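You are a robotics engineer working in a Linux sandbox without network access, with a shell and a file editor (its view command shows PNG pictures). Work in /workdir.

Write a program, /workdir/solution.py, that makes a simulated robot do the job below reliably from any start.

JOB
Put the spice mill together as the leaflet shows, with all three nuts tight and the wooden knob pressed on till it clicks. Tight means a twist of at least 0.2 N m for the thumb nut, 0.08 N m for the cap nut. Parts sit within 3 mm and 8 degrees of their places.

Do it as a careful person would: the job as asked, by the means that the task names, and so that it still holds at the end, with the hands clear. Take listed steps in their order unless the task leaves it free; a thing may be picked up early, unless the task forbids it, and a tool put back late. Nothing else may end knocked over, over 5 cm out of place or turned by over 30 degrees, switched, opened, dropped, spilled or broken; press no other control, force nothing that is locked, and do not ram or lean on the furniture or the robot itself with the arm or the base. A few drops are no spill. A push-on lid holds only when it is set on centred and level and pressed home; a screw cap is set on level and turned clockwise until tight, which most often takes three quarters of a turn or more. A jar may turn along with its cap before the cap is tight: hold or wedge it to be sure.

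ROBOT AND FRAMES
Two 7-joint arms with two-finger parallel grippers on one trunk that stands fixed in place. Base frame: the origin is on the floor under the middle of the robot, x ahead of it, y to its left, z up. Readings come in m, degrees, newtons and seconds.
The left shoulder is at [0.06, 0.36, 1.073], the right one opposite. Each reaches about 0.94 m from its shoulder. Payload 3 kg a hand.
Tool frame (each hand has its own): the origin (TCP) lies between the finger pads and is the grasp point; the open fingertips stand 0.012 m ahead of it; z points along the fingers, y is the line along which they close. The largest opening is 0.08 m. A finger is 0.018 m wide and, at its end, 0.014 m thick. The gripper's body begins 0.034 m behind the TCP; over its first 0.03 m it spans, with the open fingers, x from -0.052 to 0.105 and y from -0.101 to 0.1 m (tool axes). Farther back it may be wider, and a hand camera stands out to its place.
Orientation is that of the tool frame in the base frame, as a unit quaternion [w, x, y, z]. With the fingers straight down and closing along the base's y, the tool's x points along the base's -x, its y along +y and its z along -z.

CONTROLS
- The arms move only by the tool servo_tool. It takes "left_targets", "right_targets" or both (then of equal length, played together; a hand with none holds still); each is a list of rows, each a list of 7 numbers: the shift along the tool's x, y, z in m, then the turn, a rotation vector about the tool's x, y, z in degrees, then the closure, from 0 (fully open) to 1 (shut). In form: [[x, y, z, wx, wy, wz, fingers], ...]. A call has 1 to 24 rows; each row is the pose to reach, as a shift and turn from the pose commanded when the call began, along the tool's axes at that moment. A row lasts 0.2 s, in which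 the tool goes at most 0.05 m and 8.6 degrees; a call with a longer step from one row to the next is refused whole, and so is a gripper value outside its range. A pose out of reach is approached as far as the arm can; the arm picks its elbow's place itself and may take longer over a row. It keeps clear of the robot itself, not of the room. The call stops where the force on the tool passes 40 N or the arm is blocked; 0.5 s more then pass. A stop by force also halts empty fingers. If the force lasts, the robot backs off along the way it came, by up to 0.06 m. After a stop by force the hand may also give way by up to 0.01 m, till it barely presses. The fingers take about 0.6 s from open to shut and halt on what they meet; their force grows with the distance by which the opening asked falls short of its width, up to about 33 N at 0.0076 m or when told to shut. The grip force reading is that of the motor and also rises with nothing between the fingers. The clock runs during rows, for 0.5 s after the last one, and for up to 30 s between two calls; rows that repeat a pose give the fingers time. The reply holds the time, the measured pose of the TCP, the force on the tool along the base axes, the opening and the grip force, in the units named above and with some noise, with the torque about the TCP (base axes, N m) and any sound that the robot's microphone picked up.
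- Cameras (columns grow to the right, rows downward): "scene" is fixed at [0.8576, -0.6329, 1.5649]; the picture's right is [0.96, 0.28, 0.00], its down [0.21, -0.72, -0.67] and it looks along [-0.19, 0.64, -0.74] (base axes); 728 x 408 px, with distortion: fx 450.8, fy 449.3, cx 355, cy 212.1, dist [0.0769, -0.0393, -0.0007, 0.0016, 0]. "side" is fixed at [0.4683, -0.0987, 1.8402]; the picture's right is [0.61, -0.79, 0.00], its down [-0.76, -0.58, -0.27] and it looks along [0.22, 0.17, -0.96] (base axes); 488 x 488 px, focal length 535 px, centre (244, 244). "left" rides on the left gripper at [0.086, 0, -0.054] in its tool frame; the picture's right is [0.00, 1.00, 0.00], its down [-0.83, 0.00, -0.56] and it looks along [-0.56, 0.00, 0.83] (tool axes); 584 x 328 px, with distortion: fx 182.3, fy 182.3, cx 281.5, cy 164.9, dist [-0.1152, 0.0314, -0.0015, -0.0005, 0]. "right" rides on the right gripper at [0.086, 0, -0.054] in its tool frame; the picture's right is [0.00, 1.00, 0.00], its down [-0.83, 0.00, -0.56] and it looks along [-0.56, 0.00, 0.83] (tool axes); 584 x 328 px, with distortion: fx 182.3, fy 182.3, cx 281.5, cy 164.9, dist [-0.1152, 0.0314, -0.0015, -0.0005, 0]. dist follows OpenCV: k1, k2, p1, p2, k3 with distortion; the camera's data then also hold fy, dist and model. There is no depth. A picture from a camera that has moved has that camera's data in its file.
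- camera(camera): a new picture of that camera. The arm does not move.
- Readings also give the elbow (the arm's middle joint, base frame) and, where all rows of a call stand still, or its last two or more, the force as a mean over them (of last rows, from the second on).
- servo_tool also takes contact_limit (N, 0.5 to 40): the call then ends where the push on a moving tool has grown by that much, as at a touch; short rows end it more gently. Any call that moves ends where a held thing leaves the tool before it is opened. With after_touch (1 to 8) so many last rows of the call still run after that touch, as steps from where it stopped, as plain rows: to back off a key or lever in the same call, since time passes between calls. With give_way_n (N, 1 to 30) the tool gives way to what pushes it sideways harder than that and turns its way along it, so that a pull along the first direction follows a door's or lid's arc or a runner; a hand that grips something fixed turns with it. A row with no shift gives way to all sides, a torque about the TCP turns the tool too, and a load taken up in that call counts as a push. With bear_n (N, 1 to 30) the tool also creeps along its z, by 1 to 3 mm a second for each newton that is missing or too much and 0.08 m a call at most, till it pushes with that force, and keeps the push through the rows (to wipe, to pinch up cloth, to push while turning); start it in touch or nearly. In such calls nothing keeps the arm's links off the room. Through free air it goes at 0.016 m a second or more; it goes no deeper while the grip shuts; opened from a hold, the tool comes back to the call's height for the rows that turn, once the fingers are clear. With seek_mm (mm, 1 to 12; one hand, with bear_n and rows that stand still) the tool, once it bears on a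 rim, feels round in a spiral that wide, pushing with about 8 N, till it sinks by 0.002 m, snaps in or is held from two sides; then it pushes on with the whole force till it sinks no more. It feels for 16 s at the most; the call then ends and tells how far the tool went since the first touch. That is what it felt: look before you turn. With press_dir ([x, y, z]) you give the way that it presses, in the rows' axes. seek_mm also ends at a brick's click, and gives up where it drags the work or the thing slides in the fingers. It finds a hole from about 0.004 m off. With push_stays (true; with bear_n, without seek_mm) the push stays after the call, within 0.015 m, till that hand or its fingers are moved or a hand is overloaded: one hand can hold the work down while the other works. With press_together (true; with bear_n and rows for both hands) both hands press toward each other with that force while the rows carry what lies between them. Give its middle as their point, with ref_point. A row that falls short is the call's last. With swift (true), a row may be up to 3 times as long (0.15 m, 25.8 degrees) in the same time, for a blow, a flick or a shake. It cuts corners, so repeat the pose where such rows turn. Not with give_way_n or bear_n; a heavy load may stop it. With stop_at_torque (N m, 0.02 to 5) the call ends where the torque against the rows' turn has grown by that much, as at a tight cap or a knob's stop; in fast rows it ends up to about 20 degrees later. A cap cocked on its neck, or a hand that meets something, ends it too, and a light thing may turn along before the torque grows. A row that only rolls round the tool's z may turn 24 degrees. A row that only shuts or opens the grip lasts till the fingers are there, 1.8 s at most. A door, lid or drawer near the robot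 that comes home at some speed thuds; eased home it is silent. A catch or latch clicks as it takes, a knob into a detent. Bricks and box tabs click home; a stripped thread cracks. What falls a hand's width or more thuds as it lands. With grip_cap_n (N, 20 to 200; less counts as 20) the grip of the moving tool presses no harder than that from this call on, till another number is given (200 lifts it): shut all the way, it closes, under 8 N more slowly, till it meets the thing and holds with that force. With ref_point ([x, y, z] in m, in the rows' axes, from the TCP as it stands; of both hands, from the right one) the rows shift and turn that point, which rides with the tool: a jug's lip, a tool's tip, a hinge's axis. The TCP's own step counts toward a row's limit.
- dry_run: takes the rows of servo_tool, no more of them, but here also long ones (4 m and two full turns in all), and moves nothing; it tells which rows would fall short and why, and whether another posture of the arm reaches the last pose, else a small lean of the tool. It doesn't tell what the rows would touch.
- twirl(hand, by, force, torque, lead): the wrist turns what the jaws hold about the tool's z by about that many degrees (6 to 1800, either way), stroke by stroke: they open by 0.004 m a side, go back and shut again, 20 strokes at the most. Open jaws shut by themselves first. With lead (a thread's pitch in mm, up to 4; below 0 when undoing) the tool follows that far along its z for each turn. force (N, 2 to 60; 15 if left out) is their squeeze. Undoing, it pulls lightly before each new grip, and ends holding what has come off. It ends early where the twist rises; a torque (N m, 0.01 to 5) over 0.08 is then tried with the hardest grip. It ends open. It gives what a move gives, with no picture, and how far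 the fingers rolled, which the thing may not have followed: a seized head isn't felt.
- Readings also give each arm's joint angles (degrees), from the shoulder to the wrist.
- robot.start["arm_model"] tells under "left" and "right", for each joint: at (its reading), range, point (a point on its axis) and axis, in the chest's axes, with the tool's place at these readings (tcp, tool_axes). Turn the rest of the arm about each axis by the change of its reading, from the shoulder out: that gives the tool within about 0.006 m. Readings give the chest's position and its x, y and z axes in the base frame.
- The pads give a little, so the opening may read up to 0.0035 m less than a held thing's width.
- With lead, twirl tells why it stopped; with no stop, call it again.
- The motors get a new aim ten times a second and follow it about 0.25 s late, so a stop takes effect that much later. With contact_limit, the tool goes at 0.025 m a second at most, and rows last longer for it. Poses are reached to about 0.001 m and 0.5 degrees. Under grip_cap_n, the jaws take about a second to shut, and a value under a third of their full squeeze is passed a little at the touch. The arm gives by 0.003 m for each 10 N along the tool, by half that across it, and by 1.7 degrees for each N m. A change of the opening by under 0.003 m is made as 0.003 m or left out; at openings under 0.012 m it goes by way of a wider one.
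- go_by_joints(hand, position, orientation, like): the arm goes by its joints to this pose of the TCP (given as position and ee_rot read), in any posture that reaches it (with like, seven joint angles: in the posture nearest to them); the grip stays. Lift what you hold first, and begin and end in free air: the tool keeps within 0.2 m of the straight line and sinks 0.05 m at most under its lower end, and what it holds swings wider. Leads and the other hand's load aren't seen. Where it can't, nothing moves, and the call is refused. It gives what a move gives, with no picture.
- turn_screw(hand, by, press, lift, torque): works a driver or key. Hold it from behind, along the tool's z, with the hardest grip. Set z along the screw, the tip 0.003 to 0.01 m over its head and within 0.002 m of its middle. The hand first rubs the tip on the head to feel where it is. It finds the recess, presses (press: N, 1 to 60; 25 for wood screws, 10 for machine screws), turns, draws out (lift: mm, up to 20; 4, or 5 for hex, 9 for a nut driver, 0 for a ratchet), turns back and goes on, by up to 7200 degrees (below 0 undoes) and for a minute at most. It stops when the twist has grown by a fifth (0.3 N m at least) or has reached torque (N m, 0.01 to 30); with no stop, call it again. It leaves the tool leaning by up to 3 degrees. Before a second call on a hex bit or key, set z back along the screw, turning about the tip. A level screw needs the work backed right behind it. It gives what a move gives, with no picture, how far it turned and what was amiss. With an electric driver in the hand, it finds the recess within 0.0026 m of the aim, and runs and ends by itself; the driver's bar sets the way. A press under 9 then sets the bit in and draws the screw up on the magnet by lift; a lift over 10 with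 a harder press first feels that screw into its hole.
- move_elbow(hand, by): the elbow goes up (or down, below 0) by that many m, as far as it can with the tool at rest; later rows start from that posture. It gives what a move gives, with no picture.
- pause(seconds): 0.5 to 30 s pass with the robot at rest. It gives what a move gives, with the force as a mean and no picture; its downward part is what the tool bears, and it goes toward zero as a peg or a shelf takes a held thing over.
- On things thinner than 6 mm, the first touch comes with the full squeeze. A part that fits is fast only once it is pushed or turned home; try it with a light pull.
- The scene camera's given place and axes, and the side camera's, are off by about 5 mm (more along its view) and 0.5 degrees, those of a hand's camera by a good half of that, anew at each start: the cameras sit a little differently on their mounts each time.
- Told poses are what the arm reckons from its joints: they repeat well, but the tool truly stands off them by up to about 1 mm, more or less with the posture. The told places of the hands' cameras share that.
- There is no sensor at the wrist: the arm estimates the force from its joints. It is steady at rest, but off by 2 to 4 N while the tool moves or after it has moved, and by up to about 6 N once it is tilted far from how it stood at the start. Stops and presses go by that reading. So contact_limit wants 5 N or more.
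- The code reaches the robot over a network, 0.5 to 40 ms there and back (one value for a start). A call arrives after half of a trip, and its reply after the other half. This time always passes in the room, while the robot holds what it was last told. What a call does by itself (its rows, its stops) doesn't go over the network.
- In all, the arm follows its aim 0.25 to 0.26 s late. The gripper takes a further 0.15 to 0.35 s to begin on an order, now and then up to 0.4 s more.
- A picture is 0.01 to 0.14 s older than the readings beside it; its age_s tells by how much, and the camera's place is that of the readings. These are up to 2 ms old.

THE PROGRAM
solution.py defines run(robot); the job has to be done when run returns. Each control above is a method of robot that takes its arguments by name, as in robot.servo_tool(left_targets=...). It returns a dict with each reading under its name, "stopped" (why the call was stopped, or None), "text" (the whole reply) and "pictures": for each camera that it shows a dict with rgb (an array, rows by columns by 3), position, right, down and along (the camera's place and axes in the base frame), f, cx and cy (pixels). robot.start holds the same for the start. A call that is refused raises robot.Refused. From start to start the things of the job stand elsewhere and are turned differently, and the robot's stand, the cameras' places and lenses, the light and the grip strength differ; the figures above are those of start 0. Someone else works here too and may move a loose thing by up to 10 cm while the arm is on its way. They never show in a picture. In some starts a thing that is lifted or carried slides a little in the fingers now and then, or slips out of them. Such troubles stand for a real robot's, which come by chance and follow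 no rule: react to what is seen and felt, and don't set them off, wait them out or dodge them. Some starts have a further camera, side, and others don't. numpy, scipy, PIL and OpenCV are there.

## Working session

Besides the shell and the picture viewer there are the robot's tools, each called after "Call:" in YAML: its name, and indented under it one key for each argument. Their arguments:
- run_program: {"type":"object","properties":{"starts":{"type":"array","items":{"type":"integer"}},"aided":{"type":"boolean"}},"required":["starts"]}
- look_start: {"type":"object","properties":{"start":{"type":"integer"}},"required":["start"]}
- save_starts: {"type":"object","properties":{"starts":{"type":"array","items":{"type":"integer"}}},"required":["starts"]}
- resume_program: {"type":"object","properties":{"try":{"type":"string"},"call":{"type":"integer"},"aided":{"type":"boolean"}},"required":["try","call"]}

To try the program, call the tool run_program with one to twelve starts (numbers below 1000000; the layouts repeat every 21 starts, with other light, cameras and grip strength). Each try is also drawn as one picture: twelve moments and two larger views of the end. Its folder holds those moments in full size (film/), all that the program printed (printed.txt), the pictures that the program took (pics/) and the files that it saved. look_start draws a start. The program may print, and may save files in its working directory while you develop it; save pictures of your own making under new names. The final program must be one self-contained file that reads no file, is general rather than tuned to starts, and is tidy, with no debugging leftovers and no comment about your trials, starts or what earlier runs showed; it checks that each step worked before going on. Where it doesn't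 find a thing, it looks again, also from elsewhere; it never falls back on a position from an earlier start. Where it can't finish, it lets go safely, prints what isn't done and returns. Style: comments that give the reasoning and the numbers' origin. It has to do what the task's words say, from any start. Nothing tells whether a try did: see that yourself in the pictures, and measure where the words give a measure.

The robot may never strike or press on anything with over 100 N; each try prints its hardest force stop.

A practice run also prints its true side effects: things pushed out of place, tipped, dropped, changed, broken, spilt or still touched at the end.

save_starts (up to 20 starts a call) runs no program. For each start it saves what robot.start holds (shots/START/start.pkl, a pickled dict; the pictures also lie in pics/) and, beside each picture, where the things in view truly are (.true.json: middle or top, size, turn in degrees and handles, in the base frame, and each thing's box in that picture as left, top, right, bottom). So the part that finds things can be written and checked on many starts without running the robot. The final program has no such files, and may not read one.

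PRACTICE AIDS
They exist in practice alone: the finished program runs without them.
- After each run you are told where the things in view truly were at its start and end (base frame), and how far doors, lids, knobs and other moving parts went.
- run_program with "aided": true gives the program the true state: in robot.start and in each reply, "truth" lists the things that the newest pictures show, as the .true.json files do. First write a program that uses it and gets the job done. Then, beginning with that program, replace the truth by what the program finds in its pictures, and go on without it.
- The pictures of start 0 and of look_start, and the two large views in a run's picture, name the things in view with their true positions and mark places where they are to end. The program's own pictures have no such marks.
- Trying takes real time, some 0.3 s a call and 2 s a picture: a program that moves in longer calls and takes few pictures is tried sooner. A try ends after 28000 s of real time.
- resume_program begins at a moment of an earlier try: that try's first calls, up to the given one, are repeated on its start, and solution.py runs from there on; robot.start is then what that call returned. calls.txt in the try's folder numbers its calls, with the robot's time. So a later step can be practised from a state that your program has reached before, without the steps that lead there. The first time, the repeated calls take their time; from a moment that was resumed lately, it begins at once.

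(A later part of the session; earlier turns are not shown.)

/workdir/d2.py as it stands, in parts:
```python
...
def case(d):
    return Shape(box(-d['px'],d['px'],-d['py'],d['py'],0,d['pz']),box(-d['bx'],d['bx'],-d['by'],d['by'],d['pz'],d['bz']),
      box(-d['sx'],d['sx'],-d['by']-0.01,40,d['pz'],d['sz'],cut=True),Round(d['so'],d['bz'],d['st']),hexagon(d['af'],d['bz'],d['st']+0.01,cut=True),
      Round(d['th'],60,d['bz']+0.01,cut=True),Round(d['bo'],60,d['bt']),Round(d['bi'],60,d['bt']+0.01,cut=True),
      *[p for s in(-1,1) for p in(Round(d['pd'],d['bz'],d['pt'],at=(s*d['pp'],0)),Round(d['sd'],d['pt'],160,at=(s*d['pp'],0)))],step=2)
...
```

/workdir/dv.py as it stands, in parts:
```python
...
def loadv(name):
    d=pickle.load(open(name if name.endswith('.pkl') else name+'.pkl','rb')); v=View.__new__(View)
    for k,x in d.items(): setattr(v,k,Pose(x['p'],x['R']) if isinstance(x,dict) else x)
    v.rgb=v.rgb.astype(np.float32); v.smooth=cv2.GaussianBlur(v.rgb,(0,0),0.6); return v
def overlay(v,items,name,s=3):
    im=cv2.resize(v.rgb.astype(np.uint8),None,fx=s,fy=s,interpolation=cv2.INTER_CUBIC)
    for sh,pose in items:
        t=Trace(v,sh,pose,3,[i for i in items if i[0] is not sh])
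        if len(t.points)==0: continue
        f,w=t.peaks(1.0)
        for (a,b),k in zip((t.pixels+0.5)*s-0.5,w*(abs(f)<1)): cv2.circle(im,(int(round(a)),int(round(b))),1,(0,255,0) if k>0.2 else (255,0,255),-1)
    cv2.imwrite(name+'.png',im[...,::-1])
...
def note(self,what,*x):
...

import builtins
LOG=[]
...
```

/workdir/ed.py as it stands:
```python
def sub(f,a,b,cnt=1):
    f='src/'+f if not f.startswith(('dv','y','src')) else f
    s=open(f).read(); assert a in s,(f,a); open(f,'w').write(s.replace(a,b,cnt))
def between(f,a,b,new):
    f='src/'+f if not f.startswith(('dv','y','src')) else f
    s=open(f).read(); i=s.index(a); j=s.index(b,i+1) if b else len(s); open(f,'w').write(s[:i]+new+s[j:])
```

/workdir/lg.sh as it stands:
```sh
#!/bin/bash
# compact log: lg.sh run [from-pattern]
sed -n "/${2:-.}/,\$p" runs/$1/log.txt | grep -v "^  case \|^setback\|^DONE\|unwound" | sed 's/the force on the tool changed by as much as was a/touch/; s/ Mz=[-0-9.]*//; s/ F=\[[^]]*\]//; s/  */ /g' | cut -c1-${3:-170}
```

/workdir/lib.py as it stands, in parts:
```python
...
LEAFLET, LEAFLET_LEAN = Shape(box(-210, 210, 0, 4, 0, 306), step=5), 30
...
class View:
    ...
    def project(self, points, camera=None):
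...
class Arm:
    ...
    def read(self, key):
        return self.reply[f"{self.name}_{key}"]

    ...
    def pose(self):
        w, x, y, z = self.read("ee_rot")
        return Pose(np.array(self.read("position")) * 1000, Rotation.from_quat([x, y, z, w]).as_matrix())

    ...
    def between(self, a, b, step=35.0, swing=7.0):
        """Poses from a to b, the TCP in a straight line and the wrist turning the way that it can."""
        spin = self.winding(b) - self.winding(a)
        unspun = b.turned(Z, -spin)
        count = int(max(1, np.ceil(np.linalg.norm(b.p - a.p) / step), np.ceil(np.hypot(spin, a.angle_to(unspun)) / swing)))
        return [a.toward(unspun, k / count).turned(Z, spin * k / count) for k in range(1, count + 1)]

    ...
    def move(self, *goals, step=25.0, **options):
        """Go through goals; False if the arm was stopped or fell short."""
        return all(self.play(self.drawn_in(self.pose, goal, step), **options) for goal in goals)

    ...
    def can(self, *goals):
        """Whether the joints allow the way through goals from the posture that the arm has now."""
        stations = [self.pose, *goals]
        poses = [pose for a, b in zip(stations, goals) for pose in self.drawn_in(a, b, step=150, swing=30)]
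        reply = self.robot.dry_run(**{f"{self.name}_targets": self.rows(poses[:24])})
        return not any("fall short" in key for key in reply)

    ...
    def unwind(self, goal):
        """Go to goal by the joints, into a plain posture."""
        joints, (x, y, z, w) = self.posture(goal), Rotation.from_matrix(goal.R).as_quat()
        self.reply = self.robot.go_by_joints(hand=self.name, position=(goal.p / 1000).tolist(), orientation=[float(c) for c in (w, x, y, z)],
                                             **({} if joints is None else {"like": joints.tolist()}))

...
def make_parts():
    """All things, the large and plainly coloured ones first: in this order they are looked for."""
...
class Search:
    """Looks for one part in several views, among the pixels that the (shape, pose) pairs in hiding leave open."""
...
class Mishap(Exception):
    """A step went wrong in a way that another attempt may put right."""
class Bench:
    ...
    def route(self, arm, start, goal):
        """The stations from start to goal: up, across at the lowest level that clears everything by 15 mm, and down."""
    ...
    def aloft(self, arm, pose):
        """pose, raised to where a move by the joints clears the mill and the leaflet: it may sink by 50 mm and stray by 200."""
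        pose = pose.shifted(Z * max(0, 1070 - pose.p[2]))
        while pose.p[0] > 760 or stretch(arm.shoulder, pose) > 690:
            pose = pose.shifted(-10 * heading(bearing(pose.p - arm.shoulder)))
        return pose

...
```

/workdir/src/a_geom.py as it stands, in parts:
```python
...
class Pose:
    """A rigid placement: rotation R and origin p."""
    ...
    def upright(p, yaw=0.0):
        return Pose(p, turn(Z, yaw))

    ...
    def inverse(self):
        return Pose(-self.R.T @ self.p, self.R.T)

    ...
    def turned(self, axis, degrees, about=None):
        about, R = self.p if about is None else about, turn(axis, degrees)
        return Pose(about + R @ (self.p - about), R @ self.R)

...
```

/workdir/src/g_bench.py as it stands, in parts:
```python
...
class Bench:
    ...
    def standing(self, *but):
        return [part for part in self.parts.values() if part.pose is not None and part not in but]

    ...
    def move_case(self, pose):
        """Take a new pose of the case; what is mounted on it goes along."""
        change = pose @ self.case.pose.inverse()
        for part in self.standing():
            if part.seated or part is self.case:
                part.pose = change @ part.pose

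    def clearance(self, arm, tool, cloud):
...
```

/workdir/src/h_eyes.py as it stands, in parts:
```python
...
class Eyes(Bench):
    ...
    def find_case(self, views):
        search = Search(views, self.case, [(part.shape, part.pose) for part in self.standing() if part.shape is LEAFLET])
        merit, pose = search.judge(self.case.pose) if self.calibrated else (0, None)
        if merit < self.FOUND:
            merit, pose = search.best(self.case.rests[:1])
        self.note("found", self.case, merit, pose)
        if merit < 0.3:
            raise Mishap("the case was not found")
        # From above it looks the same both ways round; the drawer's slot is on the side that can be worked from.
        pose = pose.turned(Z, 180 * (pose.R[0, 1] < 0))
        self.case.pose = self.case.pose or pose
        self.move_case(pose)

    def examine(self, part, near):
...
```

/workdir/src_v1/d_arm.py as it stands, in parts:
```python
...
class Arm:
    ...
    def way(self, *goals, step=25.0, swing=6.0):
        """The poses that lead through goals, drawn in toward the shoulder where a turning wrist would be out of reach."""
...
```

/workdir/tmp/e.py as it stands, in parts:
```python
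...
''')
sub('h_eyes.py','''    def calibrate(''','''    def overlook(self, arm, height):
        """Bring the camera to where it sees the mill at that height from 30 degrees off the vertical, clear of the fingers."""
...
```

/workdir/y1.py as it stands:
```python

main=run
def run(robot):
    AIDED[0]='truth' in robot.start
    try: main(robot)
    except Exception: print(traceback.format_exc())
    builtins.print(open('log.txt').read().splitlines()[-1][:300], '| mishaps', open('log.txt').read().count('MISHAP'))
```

```bash
cd /workdir && ./lg.sh 030_start12 "tighten the thumb\|plan spacer" 220 | grep -v "found\|twirl" | head -90
```

```text
 truth thumb nut [765. 46. 890.] tilt 0 | in case [ 50.5 -0.9 150. ] 8
 truth second thumb nut [750. 145. 890.] tilt 0 | in case [-49.6 -0.2 150. ] -64
plan spacer at [706.5 -38.3 740. ] yaw 0.0 lean 0.0: right cost 0.1 tilt 35->35 wind 20->19 goal [758.1 94.7 900. ] yaw -1.3 lean 0.3 t=909
 #159 confirm spacer moved [-0.5 -0.2] 0.0 lean 0 q 0.96
 #160 confirm spacer moved [ 0. -0.2] 0.0 lean 0 q 0.97
 #161 confirm spacer moved [-0. -0.5] 0.0 lean 0 q 0.95
 grasped t=927 p=[705.8 -38.8 757.2] w=26.4 g=35.9 27.8
 #163 sight spacer moved [0.1 0.3 0. ] 0.0 q 0.98 | slid [ 0.1 0.3 -0.1] q 0.98 w=26.4
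 insert t=939 p=[756.8 95.6 917.1] w=26.4 g=35.5 spacer -0.08 [0. 0. 0.] 0
 #167 inspect spacer high 0.8 lean 0 q 0.58
 truth spacer [758. 96. 900.] tilt 0 | in case [ 0. 0. 160.] -35
plan crank at [605.6 -2.3 740. ] yaw -80.3 lean 0.0: left cost 4.2 tilt 0->1 wind 80->78 goal [757.5 94.8 912. ] yaw -81.8 lean 1.0 t=944
 #170 confirm crank moved [ 1.6 -0. ] -0.2 lean 0 q 0.78
 #171 confirm crank moved [-0.1 -0.3] 0.0 lean 0 q 0.89
 #172 confirm crank moved [ 0. -0.] 0.1 lean 0 q 0.83
 grasped t=962 p=[607.2 -2. 757.1] w=22.3 g=35.8 23.6
 #174 sight crank moved [ 0.5 -2.3 0. ] 7.8 q 0.78 | slid [ 1.1 -0.4 1.5] q 0.70 w=22.3
 insert t=974 p=[758.4 97.8 929.2] w=22.3 g=36.4 touch crank 0.19 [0. 0. 0.] 0
 #178 inspect crank high 2.4 lean 9 q 0.89
 truth crank [758.7 95.4 900. ] tilt 8 | in case [ 0.7 0.6 160. ] 1
plan cap nut at [ 780.8 -239.6 740. ] yaw 0.0 lean 0.0: right cost 0.1 tilt 35->35 wind 0->19 goal [757.3 96.2 927.7] yaw 18.6 lean 3.1 t=982
 #181 confirm cap nut moved [-0. -0.] 0.0 lean 0 q 0.92
 #182 confirm cap nut moved [0. 0.] 0.0 lean 0 q 0.84
 #183 confirm cap nut moved [-0.5 -0.2] 0.0 lean 0 q 0.81
 grasped t=997 p=[ 780.5 -239.6 758.4] w=26.1 g=35.2 26.2
 #185 sight cap nut moved [ 0.6 -0.5 0. ] 0.0 q 0.91 | slid [ 1.2 -0.4 1.2] q 0.91 w=26.1
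 insert t=1012 p=[756.9 94.8 946.8] w=26.1 g=35.8 touch cap nut 7.3 [0. 0. 0.] 0
 #189 inspect cap nut high 3.2 lean 0 q 0.94
 truth cap nut [758. 96. 928.] tilt 0 | in case [ 0. 0. 188.] 41
 #192 confirm crank moved [ 0.3 -1.6] 2.9 lean 17 q 0.50
 fenced t=1032 p=[777.3 5.9 903.7] w=26.1 g=0.1 
 #195 confirm cap nut moved [-1.7 3.1] -2.6 lean 26 q 0.65
 truth cap nut [759. 95. 922.] tilt 1 | in case [ 1.1 0.8 182. ] 32
 #225 confirm crank moved [ 2. -10.3] -16.6 lean 44 q 0.22
MISHAP Mishap('the crank is not where it was') ['t=1376 p=[756.1 97.2 981.6] w=36.0 g=0.0 ']
#227 survey t=1416 cpu=69 {}
#230 survey t=1482 cpu=98 {}
#233 survey t=1534 cpu=112 {}
#236 survey t=1599 cpu=141 {}
#239 survey t=1667 cpu=172 {}
#242 survey t=1720 cpu=189 {}
#245 survey t=1787 cpu=222 {}
not done: turn the crank along the bridge; set the knob on; press the knob home; check the crank's turn
```

```bash
cd /workdir && grep -n "MISHAP" runs/030_start*/log.txt | cut -c1-260; ls runs/030_start12 | head -30; ls start0/pics
```

```text
runs/030_start12/log.txt:247:MISHAP Mishap('the crank is not where it was') ['t=1376 p=[756.1  97.2 981.6] F=[-1.1  2.5  0.2] Mz=0.03 w=36.0 g=0.0  ']
runs/030_start12/log.txt:251:MISHAP Mishap('the case was not found') ['t=1416 p=[779.5 450.4 974.8] F=[-0.2  0.8  1.1] Mz=0.07 w=80.0 g=0.1  ']
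runs/030_start12/log.txt:255:MISHAP Mishap('the case was not found') ['t=1482 p=[779.4 360.3 975.7] F=[-2.4  0.5 -0.3] Mz=0.08 w=80.0 g=0.0  ']
runs/030_start12/log.txt:259:MISHAP Mishap('the case was not found') ['t=1534 p=[779.5 405.1 974.8] F=[-0.6  1.3 -0.6] Mz=0.01 w=80.0 g=0.1  ']
runs/030_start12/log.txt:263:MISHAP Mishap('the case was not found') ['t=1599 p=[780.9 448.6 975.3] F=[-1.4  1.5  0.3] Mz=0.08 w=80.0 g=0.0  ']
runs/030_start12/log.txt:267:MISHAP Mishap('the case was not found') ['t=1667 p=[779.9 358.9 975.6] F=[-1.5  0.4 -1.2] Mz=0.26 w=80.0 g=0.0  ']
runs/030_start12/log.txt:271:MISHAP Mishap('the case was not found') ['t=1720 p=[779.6 406.5 975.1] F=[-0.1  0.3  0.2] Mz=0.15 w=80.0 g=0.0  ']
runs/030_start12/log.txt:275:MISHAP Mishap('the case was not found') ['t=1787 p=[780.5 449.2 974.7] F=[-1.5  1.  -1. ] Mz=0.08 w=80.0 g=0.1  ']
runs/030_start2/log.txt:55:MISHAP Mishap('the left arm was held up on its way') ["t=222 p=[774.7  99.7 981.7] F=[-1.1 -1.1 -2. ] Mz=0.16 w=24.1 g=30.0  {'left hand out of reach, approached as far as the arm can': 'row 10 (row 10: joint 5, 6 at its end (1 is at
runs/030_start2/log.txt:208:MISHAP Mishap('the crank is not down on its place') ['t=1010 p=[661.  106.7 979.5] F=[-0.2 -2.1 -2. ] Mz=-0.19 w=28.4 g=0.1  ']
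runs/030_start2/log.txt:212:MISHAP Mishap('the case was not found') ['t=1050 p=[780.7 449.9 974.9] F=[-2.  -1.6 -2.7] Mz=0.12 w=79.9 g=0.1  ']
runs/030_start2/log.txt:216:MISHAP Mishap('the case was not found') ['t=1110 p=[779.8 359.6 975.9] F=[-0.3  0.3 -1.4] Mz=-0.12 w=79.9 g=0.0  ']
runs/030_start2/log.txt:220:MISHAP Mishap('the case was not found') ['t=1161 p=[779.6 404.2 974.2] F=[-0.5 -1.9 -1.3] Mz=0.00 w=79.9 g=0.1  ']
runs/030_start2/log.txt:224:MISHAP Mishap('the case was not found') ['t=1223 p=[779.9 449.8 974.8] F=[ 0.4 -1.6 -1.9] Mz=0.07 w=79.9 g=0.1  ']
runs/030_start2/log.txt:228:MISHAP Mishap('the case was not found') ['t=1285 p=[779.2 359.3 976.1] F=[ 0.1 -1.  -2.1] Mz=0.04 w=79.9 g=0.1  ']
runs/030_start2/log.txt:232:MISHAP Mishap('the case was not found') ['t=1335 p=[780.8 405.3 975.2] F=[ 0.1 -3.2 -1.4] Mz=0.10 w=79.9 g=0.0  ']
runs/030_start2/log.txt:236:MISHAP Mishap('the case was not found') ['t=1401 p=[780.6 450.6 975.1] F=[ 0.2 -2.  -1.3] Mz=-0.10 w=79.9 g=0.0  ']
calls.txt
film
film.png
log.txt
pics
printed.txt
solution.py
v001_sv0.pkl
v001_sv1.pkl
v001_sv10.pkl
v001_sv11.pkl
v001_sv2.pkl
v001_sv3.pkl
v001_sv4.pkl
v001_sv5.pkl
v001_sv6.pkl
v001_sv7.pkl
v001_sv8.pkl
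v001_sv9.pkl
v001_truth.pkl
v021_confirm_drawer.pkl
v022_confirm_drawer.pkl
v023_confirm_drawer.pkl
v025_sight_drawer.pkl
v036_confirm_shaft.pkl
v037_confirm_shaft.pkl
v038_confirm_shaft.pkl
v040_sight_shaft.pkl
v044_inspect_shaft.pkl
v048_confirm_cone.pkl
000_left.json
000_left.png
000_right.json
000_right.png
000_scene.json
000_scene.png
000_side.json
000_side.png
```

```bash
cd /workdir && cat > e_.py <<'EOF'
from ed import *
sub('g_bench.py','''        change = pose @ self.case.pose.inverse()
        for part in self.standing():
            if part.seated or part is self.case:
                part.pose = change @ part.pose
''','''        before, self.case.pose = self.case.pose, Pose.upright(pose.p, pose.yaw)
        for part in self.standing():
            if part.seated:
                part.pose = self.case.pose @ before.inverse() @ part.pose
''')
sub('h_eyes.py','''        pose = pose.turned(Z, 180 * (pose.R[0, 1] < 0))
        self.case.pose = self.case.pose or pose
        self.move_case(pose)
''','''        self.move_case(pose.turned(Z, 180 * (pose.R[0, 1] < 0)))
''')
sub('h_eyes.py','''        search = Search(views, self.case, [(part.shape, part.pose) for part in self.standing() if part.shape is LEAFLET])
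''','''        search = Search(views, self.case, [(part.shape, part.pose) for part in self.standing() if part.shape is LEAFLET or part.seated])
''')
EOF
python3 e_.py; ls *.png | head -50; ls shots/0/pics; sed -n 50,60p runs/030_start2/log.txt | cut -c1-900
```

```text
000_left.json
000_left.png
000_left.true.json
000_right.json
000_right.png
000_right.true.json
000_scene.json
000_scene.png
000_scene.true.json
000_side.json
000_side.png
000_side.true.json
plan cone at [765.2 324.4 740. ] yaw 3.0 lean 0.0: left cost 2.9 tilt 42->42 wind -27->-26 goal [782.8  84.4 830. ] yaw 4.0 lean 0.0 t=205
  #47 confirm cone moved [-0.7 -0.4] 2.1 lean 0 q 0.75
  #48 confirm cone moved [-0.2 -0. ] 0.0 lean 0 q 0.61
  #49 confirm cone moved [-0.1 -0.7] 0.0 lean 0 q 0.52
  grasped t=215 p=[758.  326.4 761.1] F=[ 0.1 -1.4 -2.3] Mz=0.01 w=24.1 g=30.3   25.5
MISHAP Mishap('the left arm was held up on its way') ["t=222 p=[774.7  99.7 981.7] F=[-1.1 -1.1 -2. ] Mz=0.16 w=24.1 g=30.0  {'left hand out of reach, approached as far as the arm can': 'row 10 (row 10: joint 5, 6 at its end (1 is at the shoulder); short by 0.013 m and 1.0 degrees)'}"]
    truth cone [782.  97. 960.] tilt 1 | in case [ -9.   -6.6 220. ] 22
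setback: the left arm was held up on its way
  unwind t=233 p=[758.8 326.  810.1] F=[ 0.2 -0.7 -4. ] Mz=-0.02 w=30.4 g=0.1   [-24.3, 55.8, 21.8, 82.6, -140.3, -13.6, -78.3]
  unwound t=241 p=[ 609.6  430.3 1090.4] F=[-0.7  0.5 -0.6] Mz=-0.04 w=30.4 g=0.0   [-14.9, 0.2, 7.6, 115.3, -0.1, 64.3, -117.2]
#54 survey t=272 cpu=50 {}ls: cannot access '*.png': No such file or directory
```

```bash
cd /workdir && cat > e_.py <<'EOF'
from ed import *
between('g_bench.py','    def go(self','    def travel','''    def follow(self, arm, goal):
        """Take the route to goal; False if the arm fell short."""
        stations = self.route(arm, arm.pose, goal)
        arrived = arm.move(*stations)
        if arm.load and arm.empty or stations and arm.reply["stopped"]:
            raise Mishap(f"the {arm.name} arm was held up on its way, or lost its load")
        return arrived

    def go(self, arm, goal, *then):
        """Bring the tool to goal, in a posture from which it can go on through then. Straight moves let
        the elbow wander and may wind the wrist up to its stops; a move by the joints puts that right.
        That move goes high, so with a load it is made only if there is no other way."""
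        joints = arm.read("joint angles")
        wound = (abs(joints[2]) > 60 or abs(joints[4]) > 110) and not arm.load
        if wound or not arm.can(*self.route(arm, arm.pose, goal), *then) or not self.follow(arm, goal):
            self.note("unwind", arm, joints)
            self.follow(arm, self.aloft(arm, arm.pose))
            arm.unwind(self.aloft(arm, goal))
            self.note("unwound", arm, arm.read("joint angles"))
            if not self.follow(arm, goal):
                raise Mishap(f"the {arm.name} arm fell short")

''')
EOF
python3 e_.py; ./mk.sh && cat lib.py dv.py y1.py > solution.py && python3 -c "import solution"; sed -n 1,4p runs/030_start12/calls.txt | cut -c1-200; grep -n "stopped\|stop" runs/030_start12/calls.txt | head -5
```

```text
1 1.3 s servo_tool
2 1.3 s dry_run
3 3.6 s servo_tool
4 3.6 s dry_run
```

View /workdir/start0/pics/000_scene.png

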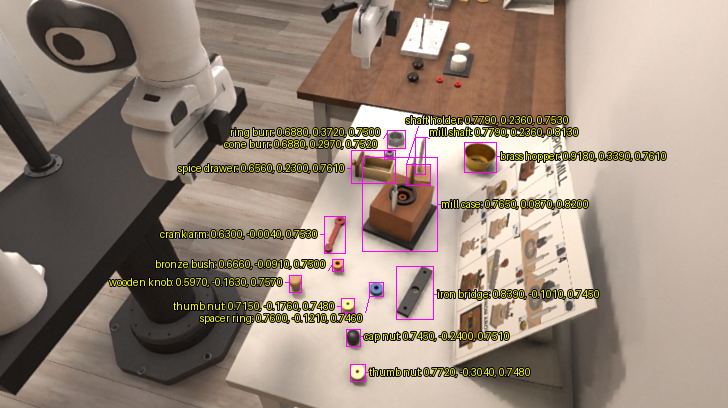

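Call:
run_program:
  starts: [0,4,9,2]
  aided: true

```text
start 0: the program ran to its end; ended at 1391 s after 877 calls; force stops 0; side effects: none; picture: runs/031_start0/film.png
truly, at the start (base frame, m): mill case middle [0.765, 0.087, 0.82], turned -102.0 degrees; spice drawer middle [0.656, 0.23, 0.761], turned -90.0 degrees; mill shaft middle [0.779, 0.236, 0.813], turned -80.0 degrees; cone burr middle [0.688, 0.297, 0.752], turned -55.0 degrees; ring burr middle [0.688, 0.372, 0.75], turned -98.0 degrees; brass hopper middle [0.918, 0.339, 0.761], turned -116.0 degrees; iron bridge middle [0.839, -0.101, 0.745], turned -103.0 degrees; bronze bush middle [0.666, -0.091, 0.75], turned -62.0 degrees; spacer ring middle [0.76, -0.121, 0.746], turned -114.0 degrees; crank arm middle [0.63, -0.004, 0.753], turned -90.0 degrees; thumb nut middle [0.715, -0.176, 0.748], turned -83.0 degrees; thumb nut middle [0.772, -0.304, 0.748], turned -67.0 degrees; cap nut middle [0.745, -0.24, 0.751], turned -75.0 degrees; wooden knob middle [0.597, -0.163, 0.757], turned -93.0 degrees; shaft holder middle [0.779, 0.236, 0.753], turned -80.0 degrees
truly, at the end (base frame, m): mill case middle [0.765, 0.086, 0.82], turned -103.0 degrees; spice drawer middle [0.742, 0.092, 0.775], turned -103.0 degrees; mill shaft middle [0.766, 0.086, 0.866], turned -69.0 degrees; cone burr middle [0.765, 0.086, 0.836], turned -127.0 degrees; ring burr middle [0.765, 0.086, 0.834], turned -163.0 degrees; brass hopper middle [0.766, 0.086, 0.858], turned -107.0 degrees; iron bridge middle [0.766, 0.086, 0.885], turned -103.0 degrees; bronze bush middle [0.767, 0.086, 0.89], turned -60.0 degrees; spacer ring middle [0.767, 0.086, 0.906], turned -138.0 degrees; crank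 arm middle [0.783, 0.046, 0.918], turned -69.0 degrees; thumb nut middle [0.754, 0.037, 0.897], turned -91.0 degrees; thumb nut middle [0.776, 0.135, 0.897], turned -51.0 degrees; cap nut middle [0.745, -0.24, 0.751], turned -75.0 degrees; wooden knob middle [0.597, -0.163, 0.757], turned -93.0 degrees; shaft holder middle [0.779, 0.236, 0.753], turned -80.0 degrees; star knob middle [0.67, 0.695, 0.751], turned -90.0 degrees
not done: mount the crank; mount the cap nut; tighten the cap nut; turn the crank along the bridge; set the knob on; press the knob home; check the crank's turn | mishaps 8

start 4: the program ran to its end; ended at 2190 s after 1291 calls; force stops 0; side effects: none; picture: runs/031_start4/film.png
truly, at the start (base frame, m): mill case middle [0.781, 0.046, 0.82], turned -77.0 degrees; spice drawer middle [0.625, 0.243, 0.761], turned -98.0 degrees; mill shaft middle [0.783, 0.222, 0.813], turned -73.0 degrees; cone burr middle [0.743, 0.308, 0.752], turned -103.0 degrees; ring burr middle [0.636, 0.344, 0.75], turned -124.0 degrees; brass hopper middle [0.904, 0.304, 0.761], turned -94.0 degrees; iron bridge middle [0.837, -0.152, 0.745], turned -76.0 degrees; bronze bush middle [0.756, -0.101, 0.75], turned -107.0 degrees; spacer ring middle [0.761, -0.155, 0.746], turned -105.0 degrees; crank arm middle [0.661, -0.038, 0.753], turned -79.0 degrees; thumb nut middle [0.777, -0.223, 0.748], turned -108.0 degrees; thumb nut middle [0.813, -0.312, 0.748], turned -85.0 degrees; cap nut middle [0.899, -0.299, 0.751], turned -82.0 degrees; wooden knob middle [0.714, -0.3, 0.757], turned -122.0 degrees; shaft holder middle [0.783, 0.222, 0.753], turned -73.0 degrees
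truly, at the end (base frame, m): mill case middle [0.757, 0.051, 0.82], turned -78.0 degrees; spice drawer middle [0.735, 0.046, 0.775], turned -78.0 degrees; cone burr middle [0.758, 0.051, 0.836], turned -80.0 degrees; brass hopper middle [0.756, 0.051, 0.858], turned -98.0 degrees; iron bridge middle [0.758, 0.052, 0.885], turned -78.0 degrees; bronze bush middle [0.758, 0.051, 0.89], turned -113.0 degrees; spacer ring middle [0.758, 0.051, 0.906], turned -82.0 degrees; crank arm middle [0.766, 0.01, 0.924], turned -79.0 degrees; thumb nut middle [0.768, 0.002, 0.897], turned -119.0 degrees; thumb nut middle [0.747, 0.1, 0.897], turned -86.0 degrees; cap nut middle [0.758, 0.051, 0.933], turned -6.0 degrees; wooden knob middle [0.774, -0.033, 0.937], turned -99.0 degrees; shaft holder middle [0.783, 0.222, 0.753], turned -73.0 degrees; star knob middle [0.67, 0.695, 0.751], turned -90.0 degrees
the spice mill is put together | mishaps 6

start 9: the program ran to its end; ended at 1511 s after 759 calls; force stops 0; side effects: none; picture: runs/031_start9/film.png
truly, at the start (base frame, m): mill case middle [0.755, 0.069, 0.82], turned -78.0 degrees; spice drawer middle [0.715, 0.216, 0.761], turned -81.0 degrees; mill shaft middle [0.827, 0.252, 0.813], turned -81.0 degrees; cone burr middle [0.758, 0.294, 0.752], turned -63.0 degrees; ring burr middle [0.599, 0.306, 0.75], turned -68.0 degrees; brass hopper middle [0.873, 0.372, 0.761], turned -53.0 degrees; iron bridge middle [0.826, -0.152, 0.745], turned -89.0 degrees; bronze bush middle [0.641, -0.026, 0.75], turned -105.0 degrees; spacer ring middle [0.756, -0.172, 0.746], turned -95.0 degrees; crank arm middle [0.676, -0.133, 0.753], turned -114.0 degrees; thumb nut middle [0.768, -0.232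, 0.748], turned -91.0 degrees; thumb nut middle [0.803, -0.341, 0.748], turned -78.0 degrees; cap nut middle [0.878, -0.292, 0.751], turned -114.0 degrees; wooden knob middle [0.578, -0.151, 0.757], turned -100.0 degrees; shaft holder middle [0.827, 0.252, 0.753], turned -81.0 degrees
truly, at the end (base frame, m): mill case middle [0.755, 0.069, 0.82], turned -78.0 degrees; spice drawer middle [0.732, 0.065, 0.775], turned -78.0 degrees; mill shaft middle [0.755, 0.07, 0.866], turned -133.0 degrees; cone burr middle [0.755, 0.07, 0.836], turned -68.0 degrees; ring burr middle [0.755, 0.07, 0.834], turned -78.0 degrees; brass hopper middle [0.755, 0.069, 0.858], turned -20.0 degrees; iron bridge middle [0.755, 0.069, 0.885], turned -79.0 degrees; bronze bush middle [0.755, 0.07, 0.89], turned -123.0 degrees; spacer ring middle [0.755, 0.071, 0.906], turned -82.0 degrees; crank arm middle [0.763, 0.029, 0.924], turned -78.0 degrees; thumb nut middle [0.765, 0.02, 0.897], turned -91.0 degrees; thumb nut middle [0.745, 0.118, 0.897], turned -70.0 degrees; cap nut middle [0.755, 0.071, 0.933], turned -100.0 degrees; wooden knob middle [0.772, -0.013, 0.937], turned -89.0 degrees; star knob middle [0.67, 0.695, 0.751], turned -90.0 degrees; shaft holder middle [0.827, 0.252, 0.753], turned -81.0 degrees
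the spice mill is put together | mishaps 0

start 2: the program ran to its end; ended at 1484 s after 725 calls; force stops 0; side effects: none; picture: runs/031_start2/film.png
truly, at the start (base frame, m): mill case middle [0.784, 0.086, 0.82], turned -116.0 degrees; spice drawer middle [0.65, 0.25, 0.761], turned -97.0 degrees; mill shaft middle [0.797, 0.249, 0.813], turned -100.0 degrees; cone burr middle [0.765, 0.325, 0.752], turned -93.0 degrees; ring burr middle [0.611, 0.336, 0.75], turned -82.0 degrees; brass hopper middle [0.85, 0.395, 0.761], turned -74.0 degrees; iron bridge middle [0.836, -0.162, 0.745], turned -103.0 degrees; bronze bush middle [0.816, -0.058, 0.75], turned -84.0 degrees; spacer ring middle [0.675, -0.166, 0.746], turned -114.0 degrees; crank arm middle [0.604, -0.069, 0.753], turned -61.0 degrees; thumb nut middle [0.711, -0.24, 0.748], turned -96.0 degrees; thumb nut middle [0.738, -0.306, 0.748], turned -114.0 degrees; cap nut middle [0.905, -0.232, 0.751], turned -96.0 degrees; wooden knob middle [0.616, -0.157, 0.757], turned -61.0 degrees
truly, at the end (base frame, m): mill case middle [0.784, 0.085, 0.82], turned -116.0 degrees; spice drawer middle [0.763, 0.096, 0.775], turned -116.0 degrees; mill shaft middle [0.784, 0.086, 0.866], turned -115.0 degrees; cone burr middle [0.784, 0.086, 0.836], turned -116.0 degrees; ring burr middle [0.784, 0.086, 0.834], turned -176.0 degrees; brass hopper middle [0.784, 0.085, 0.858], turned -89.0 degrees; iron bridge middle [0.783, 0.085, 0.885], turned -116.0 degrees; bronze bush middle [0.784, 0.085, 0.89], turned -131.0 degrees; spacer ring middle [0.783, 0.085, 0.906], turned -72.0 degrees; crank arm middle [0.765, 0.048, 0.924], turned -117.0 degrees; thumb nut middle [0.762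, 0.04, 0.897], turned -98.0 degrees; thumb nut middle [0.805, 0.13, 0.897], turned -95.0 degrees; cap nut middle [0.784, 0.085, 0.933], turned -66.0 degrees; wooden knob middle [0.745, 0.009, 0.937], turned -44.0 degrees; shaft holder middle [0.797, 0.25, 0.753], turned -100.0 degrees; star knob middle [0.67, 0.695, 0.751], turned -90.0 degrees
the spice mill is put together | mishaps 0
```

```bash
cd /workdir; ./lg.sh 031_start0 "plan crank" 200 | grep -v "found\|twirl" | head -70
```

```text
plan crank at [630.7 38. 740. ] yaw -90.6 lean 0.0: left cost 3.8 tilt 10->10 wind 69->58 goal [764.5 86.7 912. ] yaw -102.1 lean 0.0 t=915
 #161 confirm crank moved [-0.5 -0.1] 0.1 lean 0 q 0.87
 #162 confirm crank moved [ 0.2 -0.1] 0.0 lean 0 q 0.92
 #163 confirm crank moved [0. 0.] -0.1 lean 0 q 0.90
 grasped t=927 p=[630.8 37.8 756.9] w=22.3 g=32.7 23.6
 #165 sight crank moved [0.1 0.3 0. ] -4.8 q 0.49 | slid [0.6 0.8 0.9] q 0.49 w=22.3
 insert t=939 p=[764.9 86.6 936.5] w=22.3 g=32.9 touch crank 7.61 [0. 0. 0.] 0
 insert t=943 p=[764.6 87.1 928.7] w=22.3 g=32.9 crank -0.19 [0. 0. 0.] 10
 #170 inspect crank high 5.2 lean 2 q 0.32
MISHAP Mishap('the crank is not down on its place') ['t=951 p=[642.2 111.8 980.3] w=28.4 g=0.1 ']
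#172 survey t=991 cpu=77 {'crank': (765, 85, 896, 11)}
#179 survey t=1039 cpu=90 {'crank': (765, 85, 896, 11)}
 #184 examined crank 0.19 [813.6 -11.9 752.1] yaw 167.0 lean 90.0[err 73.5 -106d tilt 22]
#187 survey t=1114 cpu=119 {'crank': (768, 85, 894, 13)}
 #192 examined crank 0.00 None
#195 survey t=1178 cpu=135 {'crank': (768, 85, 894, 13)}
 #200 examined crank 0.16 [724.2 9.2 752.1] yaw -14.4 lean 90.0[err 87.6 55d tilt 13]
#203 survey t=1247 cpu=155 {'crank': (768, 85, 894, 13)}
#210 survey t=1295 cpu=166 {'crank': (768, 85, 894, 13)}
 #215 examined crank 0.00 None
#218 survey t=1354 cpu=178 {'crank': (768, 85, 894, 13)}
 #223 examined crank 0.17 [730.5 7.9 752.1] yaw -11.2 lean 90.0[err 85.9 58d tilt 13]
not done: mount the crank; mount the cap nut; tighten the cap nut; turn the crank along the bridge; set the knob on; press the knob home; check the crank's turn
```

```bash
cd /workdir && ./lg.sh 031_start9 "plan crank" 200 | grep -v "found" | head -90
```

```text
plan crank at [694.6 -95.3 740. ] yaw -114.0 lean 0.0: left cost 4.7 tilt 10->10 wind 46->82 goal [755.4 67.7 912. ] yaw -78.5 lean 0.0 t=905
 #155 confirm crank moved [-1.4 0.5] 0.1 lean 0 q 0.80
 #156 confirm crank moved [0.3 0.5] -0.1 lean 0 q 0.84
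 #157 confirm crank moved [-0. -0.3] -0.0 lean 0 q 0.84
 grasped t=924 p=[693.5 -95.5 756.9] w=22.7 g=23.0 23.6
 #159 sight crank moved [0.3 0.2 0. ] 0.2 q 0.56 | slid [0.6 1.1 1.1] q 0.58 w=22.7
 insert t=937 p=[755.2 68.2 936.6] w=22.7 g=23.6 touch crank 7.71 [0. 0. 0.] 0
 insert t=942 p=[755.3 68.8 928.8] w=22.7 g=23.1 touch crank -0.09 [0. 0. 0.] 10
 #164 inspect crank high 2.7 lean 1 q 0.47
 truth crank [755.7 68.6 908. ] tilt 3 | in case [ 0.5 0.6 168. ] 20
plan cap nut at [ 878.3 -293.7 740. ] yaw 0.0 lean 0.0: right cost 0.1 tilt 35->35 wind -10->22 goal [755.7 70.7 928. ] yaw 31.6 lean 0.0 t=950
 #167 confirm cap nut moved [0.7 0.5] 0.0 lean 0 q 0.76
 #168 confirm cap nut moved [-0.5 -0.1] 0.0 lean 0 q 0.75
 #169 confirm cap nut moved [0.5 0.9] 0.0 lean 0 q 0.51
 grasped t=965 p=[ 879.2 -292.3 758.9] w=25.9 g=22.0 26.2
 #171 sight cap nut moved [-0.7 -0.6 0. ] 0.0 q 0.81 | slid [ 0. -0.3 1.5] q 0.88 w=25.9
 insert t=978 p=[757.6 68.7 947.2] w=25.9 g=23.0 cap nut 6.3 [0. 0. 0.] 0
 #175 inspect cap nut high 0.8 lean 0 q 0.96
 truth cap nut [756. 69. 928.] tilt 1 | in case [ 0.2 1. 188. ] -4
 #178 confirm crank moved [-0.9 1.8] 11.1 lean 8 q 0.66
 fenced t=999 p=[807.6 -3.4 910.3] w=25.9 g=0.1 
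 #181 confirm cap nut moved [-0.2 -0.6] 0.0 lean 0 q 0.83
 twirl t=1016 p=[755.2 69.1 945. ] w=40.9 g=0.0 {'fingers rolled': 90.0, 'strokes': 2} 0.0
 twirl t=1029 p=[754.9 69.8 943.7] w=40.9 g=0.1 {'fingers rolled': 90.0, 'strokes': 2} 90.0
 twirl t=1040 p=[754.2 69.4 944.4] w=40.9 g=0.1 {'fingers rolled': 90.0, 'strokes': 2} 180.0
 twirl t=1051 p=[755.3 70.3 944.1] w=40.9 g=0.1 {'fingers rolled': 90.0, 'strokes': 2} 270.0
 twirl t=1062 p=[755.2 69.7 944. ] w=40.9 g=0.1 {'fingers rolled': 90.0, 'strokes': 2} 360.0
 twirl t=1073 p=[754. 69.2 942.9] w=40.9 g=0.1 {'fingers rolled': 90.0, 'strokes': 2} 450.0
 twirl t=1085 p=[755.3 68.9 943.4] w=40.9 g=0.0 {'fingers rolled': 90.0, 'strokes': 2} 540.0
 twirl t=1096 p=[755.1 69.8 943.4] w=40.9 g=0.1 {'fingers rolled': 90.0, 'strokes': 2} 630.0
 twirl t=1108 p=[755.3 69.6 942.7] w=40.9 g=0.0 {'fingers rolled': 90.0, 'strokes': 2} 720.0
 twirl t=1119 p=[754.8 70.3 942.6] w=41.0 g=0.1 {'fingers rolled': 90.0, 'strokes': 2} 810.0
 twirl t=1130 p=[754.5 68.9 941.9] w=41.1 g=0.0 {'fingers rolled': 90.0, 'strokes': 2} 900.0
 twirl t=1141 p=[755.3 69.5 942.2] w=41.1 g=0.1 {'fingers rolled': 90.0, 'strokes': 2} 990.0
 twirl t=1152 p=[754.6 69.7 941.5] w=41.3 g=0.1 {'fingers rolled': 90.0, 'strokes': 2} 1080.0
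 twirl t=1163 p=[755.1 69.5 941.9] w=41.3 g=0.0 {'fingers rolled': 90.0, 'strokes': 2} 1170.0
 twirl t=1175 p=[755. 68.9 941.2] w=41.4 g=0.0 {'fingers rolled': 90.0, 'strokes': 2} 1260.0
 twirl t=1186 p=[754.9 69.5 940.6] w=41.4 g=0.0 {'fingers rolled': 90.0, 'strokes': 2} 1350.0
 twirl t=1198 p=[754.7 69.4 940.7] w=41.4 g=0.1 {'fingers rolled': 90.0, 'strokes': 2} 1440.0
 twirl t=1209 p=[754.5 69.4 940.8] w=41.4 g=0.2 {'fingers rolled': 90.0, 'strokes': 2} 1530.0
 twirl t=1220 p=[754.9 69.6 940.3] w=41.3 g=0.0 {'fingers rolled': 90.0, 'strokes': 2} 1620.0
 twirl t=1232 p=[754.7 69.2 940.2] w=41.1 g=0.2 {'fingers rolled': 90.0, 'strokes': 2} 1710.0
 twirl t=1243 p=[754.8 69.4 939.8] w=41.0 g=0.0 {'fingers rolled': 90.0, 'strokes': 2} 1800.0
 twirl t=1254 p=[754.8 69.7 939.8] w=40.9 g=0.1 {'fingers rolled': 90.0, 'strokes': 2} 1890.0
 twirl t=1266 p=[754.7 69.5 938.9] w=40.9 g=0.2 {'fingers rolled': 90.0, 'strokes': 2} 1980.0
 twirl t=1277 p=[755.1 68.8 939.8] w=40.8 g=0.1 {'fingers rolled': 90.0, 'strokes': 2} 2070.0
 twirl t=1295 p=[754.1 69.1 938.5] w=40.8 g=0.0 the twist at the wrist rose to the torque asked fo {'fingers rolled': 38.0, 'strokes': 2} 2160.0
 twirl t=1309 p=[754.2 69.6 938.7] w=40.8 g=0.1 the twist at the wrist rose to the torque asked fo {'fingers rolled': 2.0, 'strokes': 2} 2198.0
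 truth cap nut [756. 68. 922.] tilt 1 | in case [ 1.2 0.8 182. ] -14
 #210 confirm crank moved [ 1.9 -2.5] -0.2 lean 1 q 0.82
 aim -25.64
 #213 confirm cap nut moved [ 1.4 -1. ] 0.0 lean 0 q 0.79
 #215 confirm crank moved [ 0.1 -0.5] -10.9 lean 2 q 0.86
 aim 10.95
 #218 confirm cap nut moved [-1.1 0.2] 0.0 lean 0 q 0.77
 #220 confirm crank moved [-0.1 0.3] -8.3 lean 2 q 0.83
 aim 8.59
 #223 confirm cap nut moved [0.3 0.4] 0.0 lean 0 q 0.89
 #225 confirm crank moved [-0.2 1.2] -2.8 lean 2 q 0.78
 aim 2.67
 #228 confirm cap nut moved [0.7 1. ] 0.0 lean 0 q 0.86
 #230 confirm crank moved [ 0.2 -1.2] 0.4 lean 2 q 0.78
 aim -0.37
 truth crank [756.3 68.1 909. ] tilt 2 | in case [ 1.2 1. 169. ] 0
plan knob at [ 579.3 -152. 740. ] yaw 0.0 lean 0.0: left cost 0.1 tilt 35->35 wind -30->-18 goal [773.9 -14.2 917. ] yaw 11.8 lean 0.0 t=1373
 #234 confirm knob moved [-0.5 1.5] 0.0 lean 0 q 0.69
 #235 confirm knob moved [-0.3 -0.7] 0.0 lean 0 q 0.69
 #236 confirm knob moved [-0.3 -0.1] 0.0 lean 0 q 0.60
 grasped t=1389 p=[ 578.1 -151.8 772.9] w=24.8 g=23.2 25.8
 #238 sight knob moved [-0. 0. 0.] 0.0 q 0.79 | slid [ 0.4 -0.1 0.9] q 0.81 w=24.8
 #240 confirm crank moved [-0.1 0.3] -0.9 lean 4 q 0.76
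 insert t=1402 p=[772.1 -14. 960.2] w=24.8 g=22.9 touch knob 5.3 [0. 0. 0.] 0
 insert t=1408 p=[772.9 -14. 949.7] w=24.8 g=22.9 touch knob -5.2 [0.78 0.45 0. ] 0
 #244 inspect knob high -2.8 lean 0 q 0.87
 truth knob [772. -13. 921.] tilt 1 | in case [ 83.7 -0.4 181. ] -10
 #247 confirm crank moved [-0.4 2.2] 0.8 lean 2 q 0.91
 press t=1432 p=[778.3 -18.8 961.9] w=0.0 g=16.4 touch [ 2.08 -5.88 -12.78]
 press t=1439 p=[778.5 -18.8 959.7] w=0.0 g=16.5 {'heard': 'snap'} [ 2.28 -5.88 -14.98]
 truth knob [770. -13. 920.] tilt 1 | in case [ 83.3 -2.4 180. ] -13
 #252 confirm crank moved [-0. 0.2] -2.6 lean 0 q 0.83
 aim 2.36
 #255 confirm cap nut moved [-0.8 1.3] 0.0 lean 0 q 0.85
 #257 confirm crank moved [-0. 0.] -2.1 lean 0 q 0.82
 aim 1.85
 #260 confirm cap nut moved [-0. -0.2] 0.0 lean 0 q 0.79
 #262 confirm crank moved [ 0.1 -0.4] -1.4 lean 0 q 0.83
 aim 1.48
 #265 confirm cap nut moved [0. 0.2] 0.0 lean 0 q 0.88
 #267 confirm crank moved [ 0.1 -0.5] -1.2 lean 1 q 0.77
 aim 1.33
```

```bash
cd /workdir && cat > sv.py <<'EOF'
"""sv.py out.png file...: overlay saved single views, cropped round the part"""
import sys
exec(open('lib.py').read()); exec(open('dv.py').read().split('import builtins')[0])
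P=make_parts(); tiles=[]
for f in sys.argv[2:]:
    v=loadv(f); m=getattr(v,'meta',None)
    items=[(P[m[0]].shape,Pose(m[1],m[2]))] if m and len(m)>2 else []
    overlay(v,items,'/tmp/o',4); im=cv2.imread('/tmp/o.png')
    c=v.project(items[0][1](items[0][0].middle))*4 if items else np.array(im.shape[1::-1])/2
    x,y=np.clip(c.astype(int),[350,280],[im.shape[1]-350,im.shape[0]-280])
    t=im[y-280:y+280,x-350:x+350].copy(); cv2.putText(t,f[-40:],(5,20),0,0.6,(255,0,0),2); tiles.append(t)
while len(tiles)%2: tiles.append(tiles[0]*0)
cv2.imwrite(sys.argv[1],np.vstack([np.hstack(tiles[i:i+2]) for i in range(0,len(tiles),2)]))
EOF
python3 sv.py /tmp/a.png runs/031_start0/v165* runs/031_start0/v170* runs/031_start9/v159* runs/031_start9/v164*
```

```text
(no output)
```

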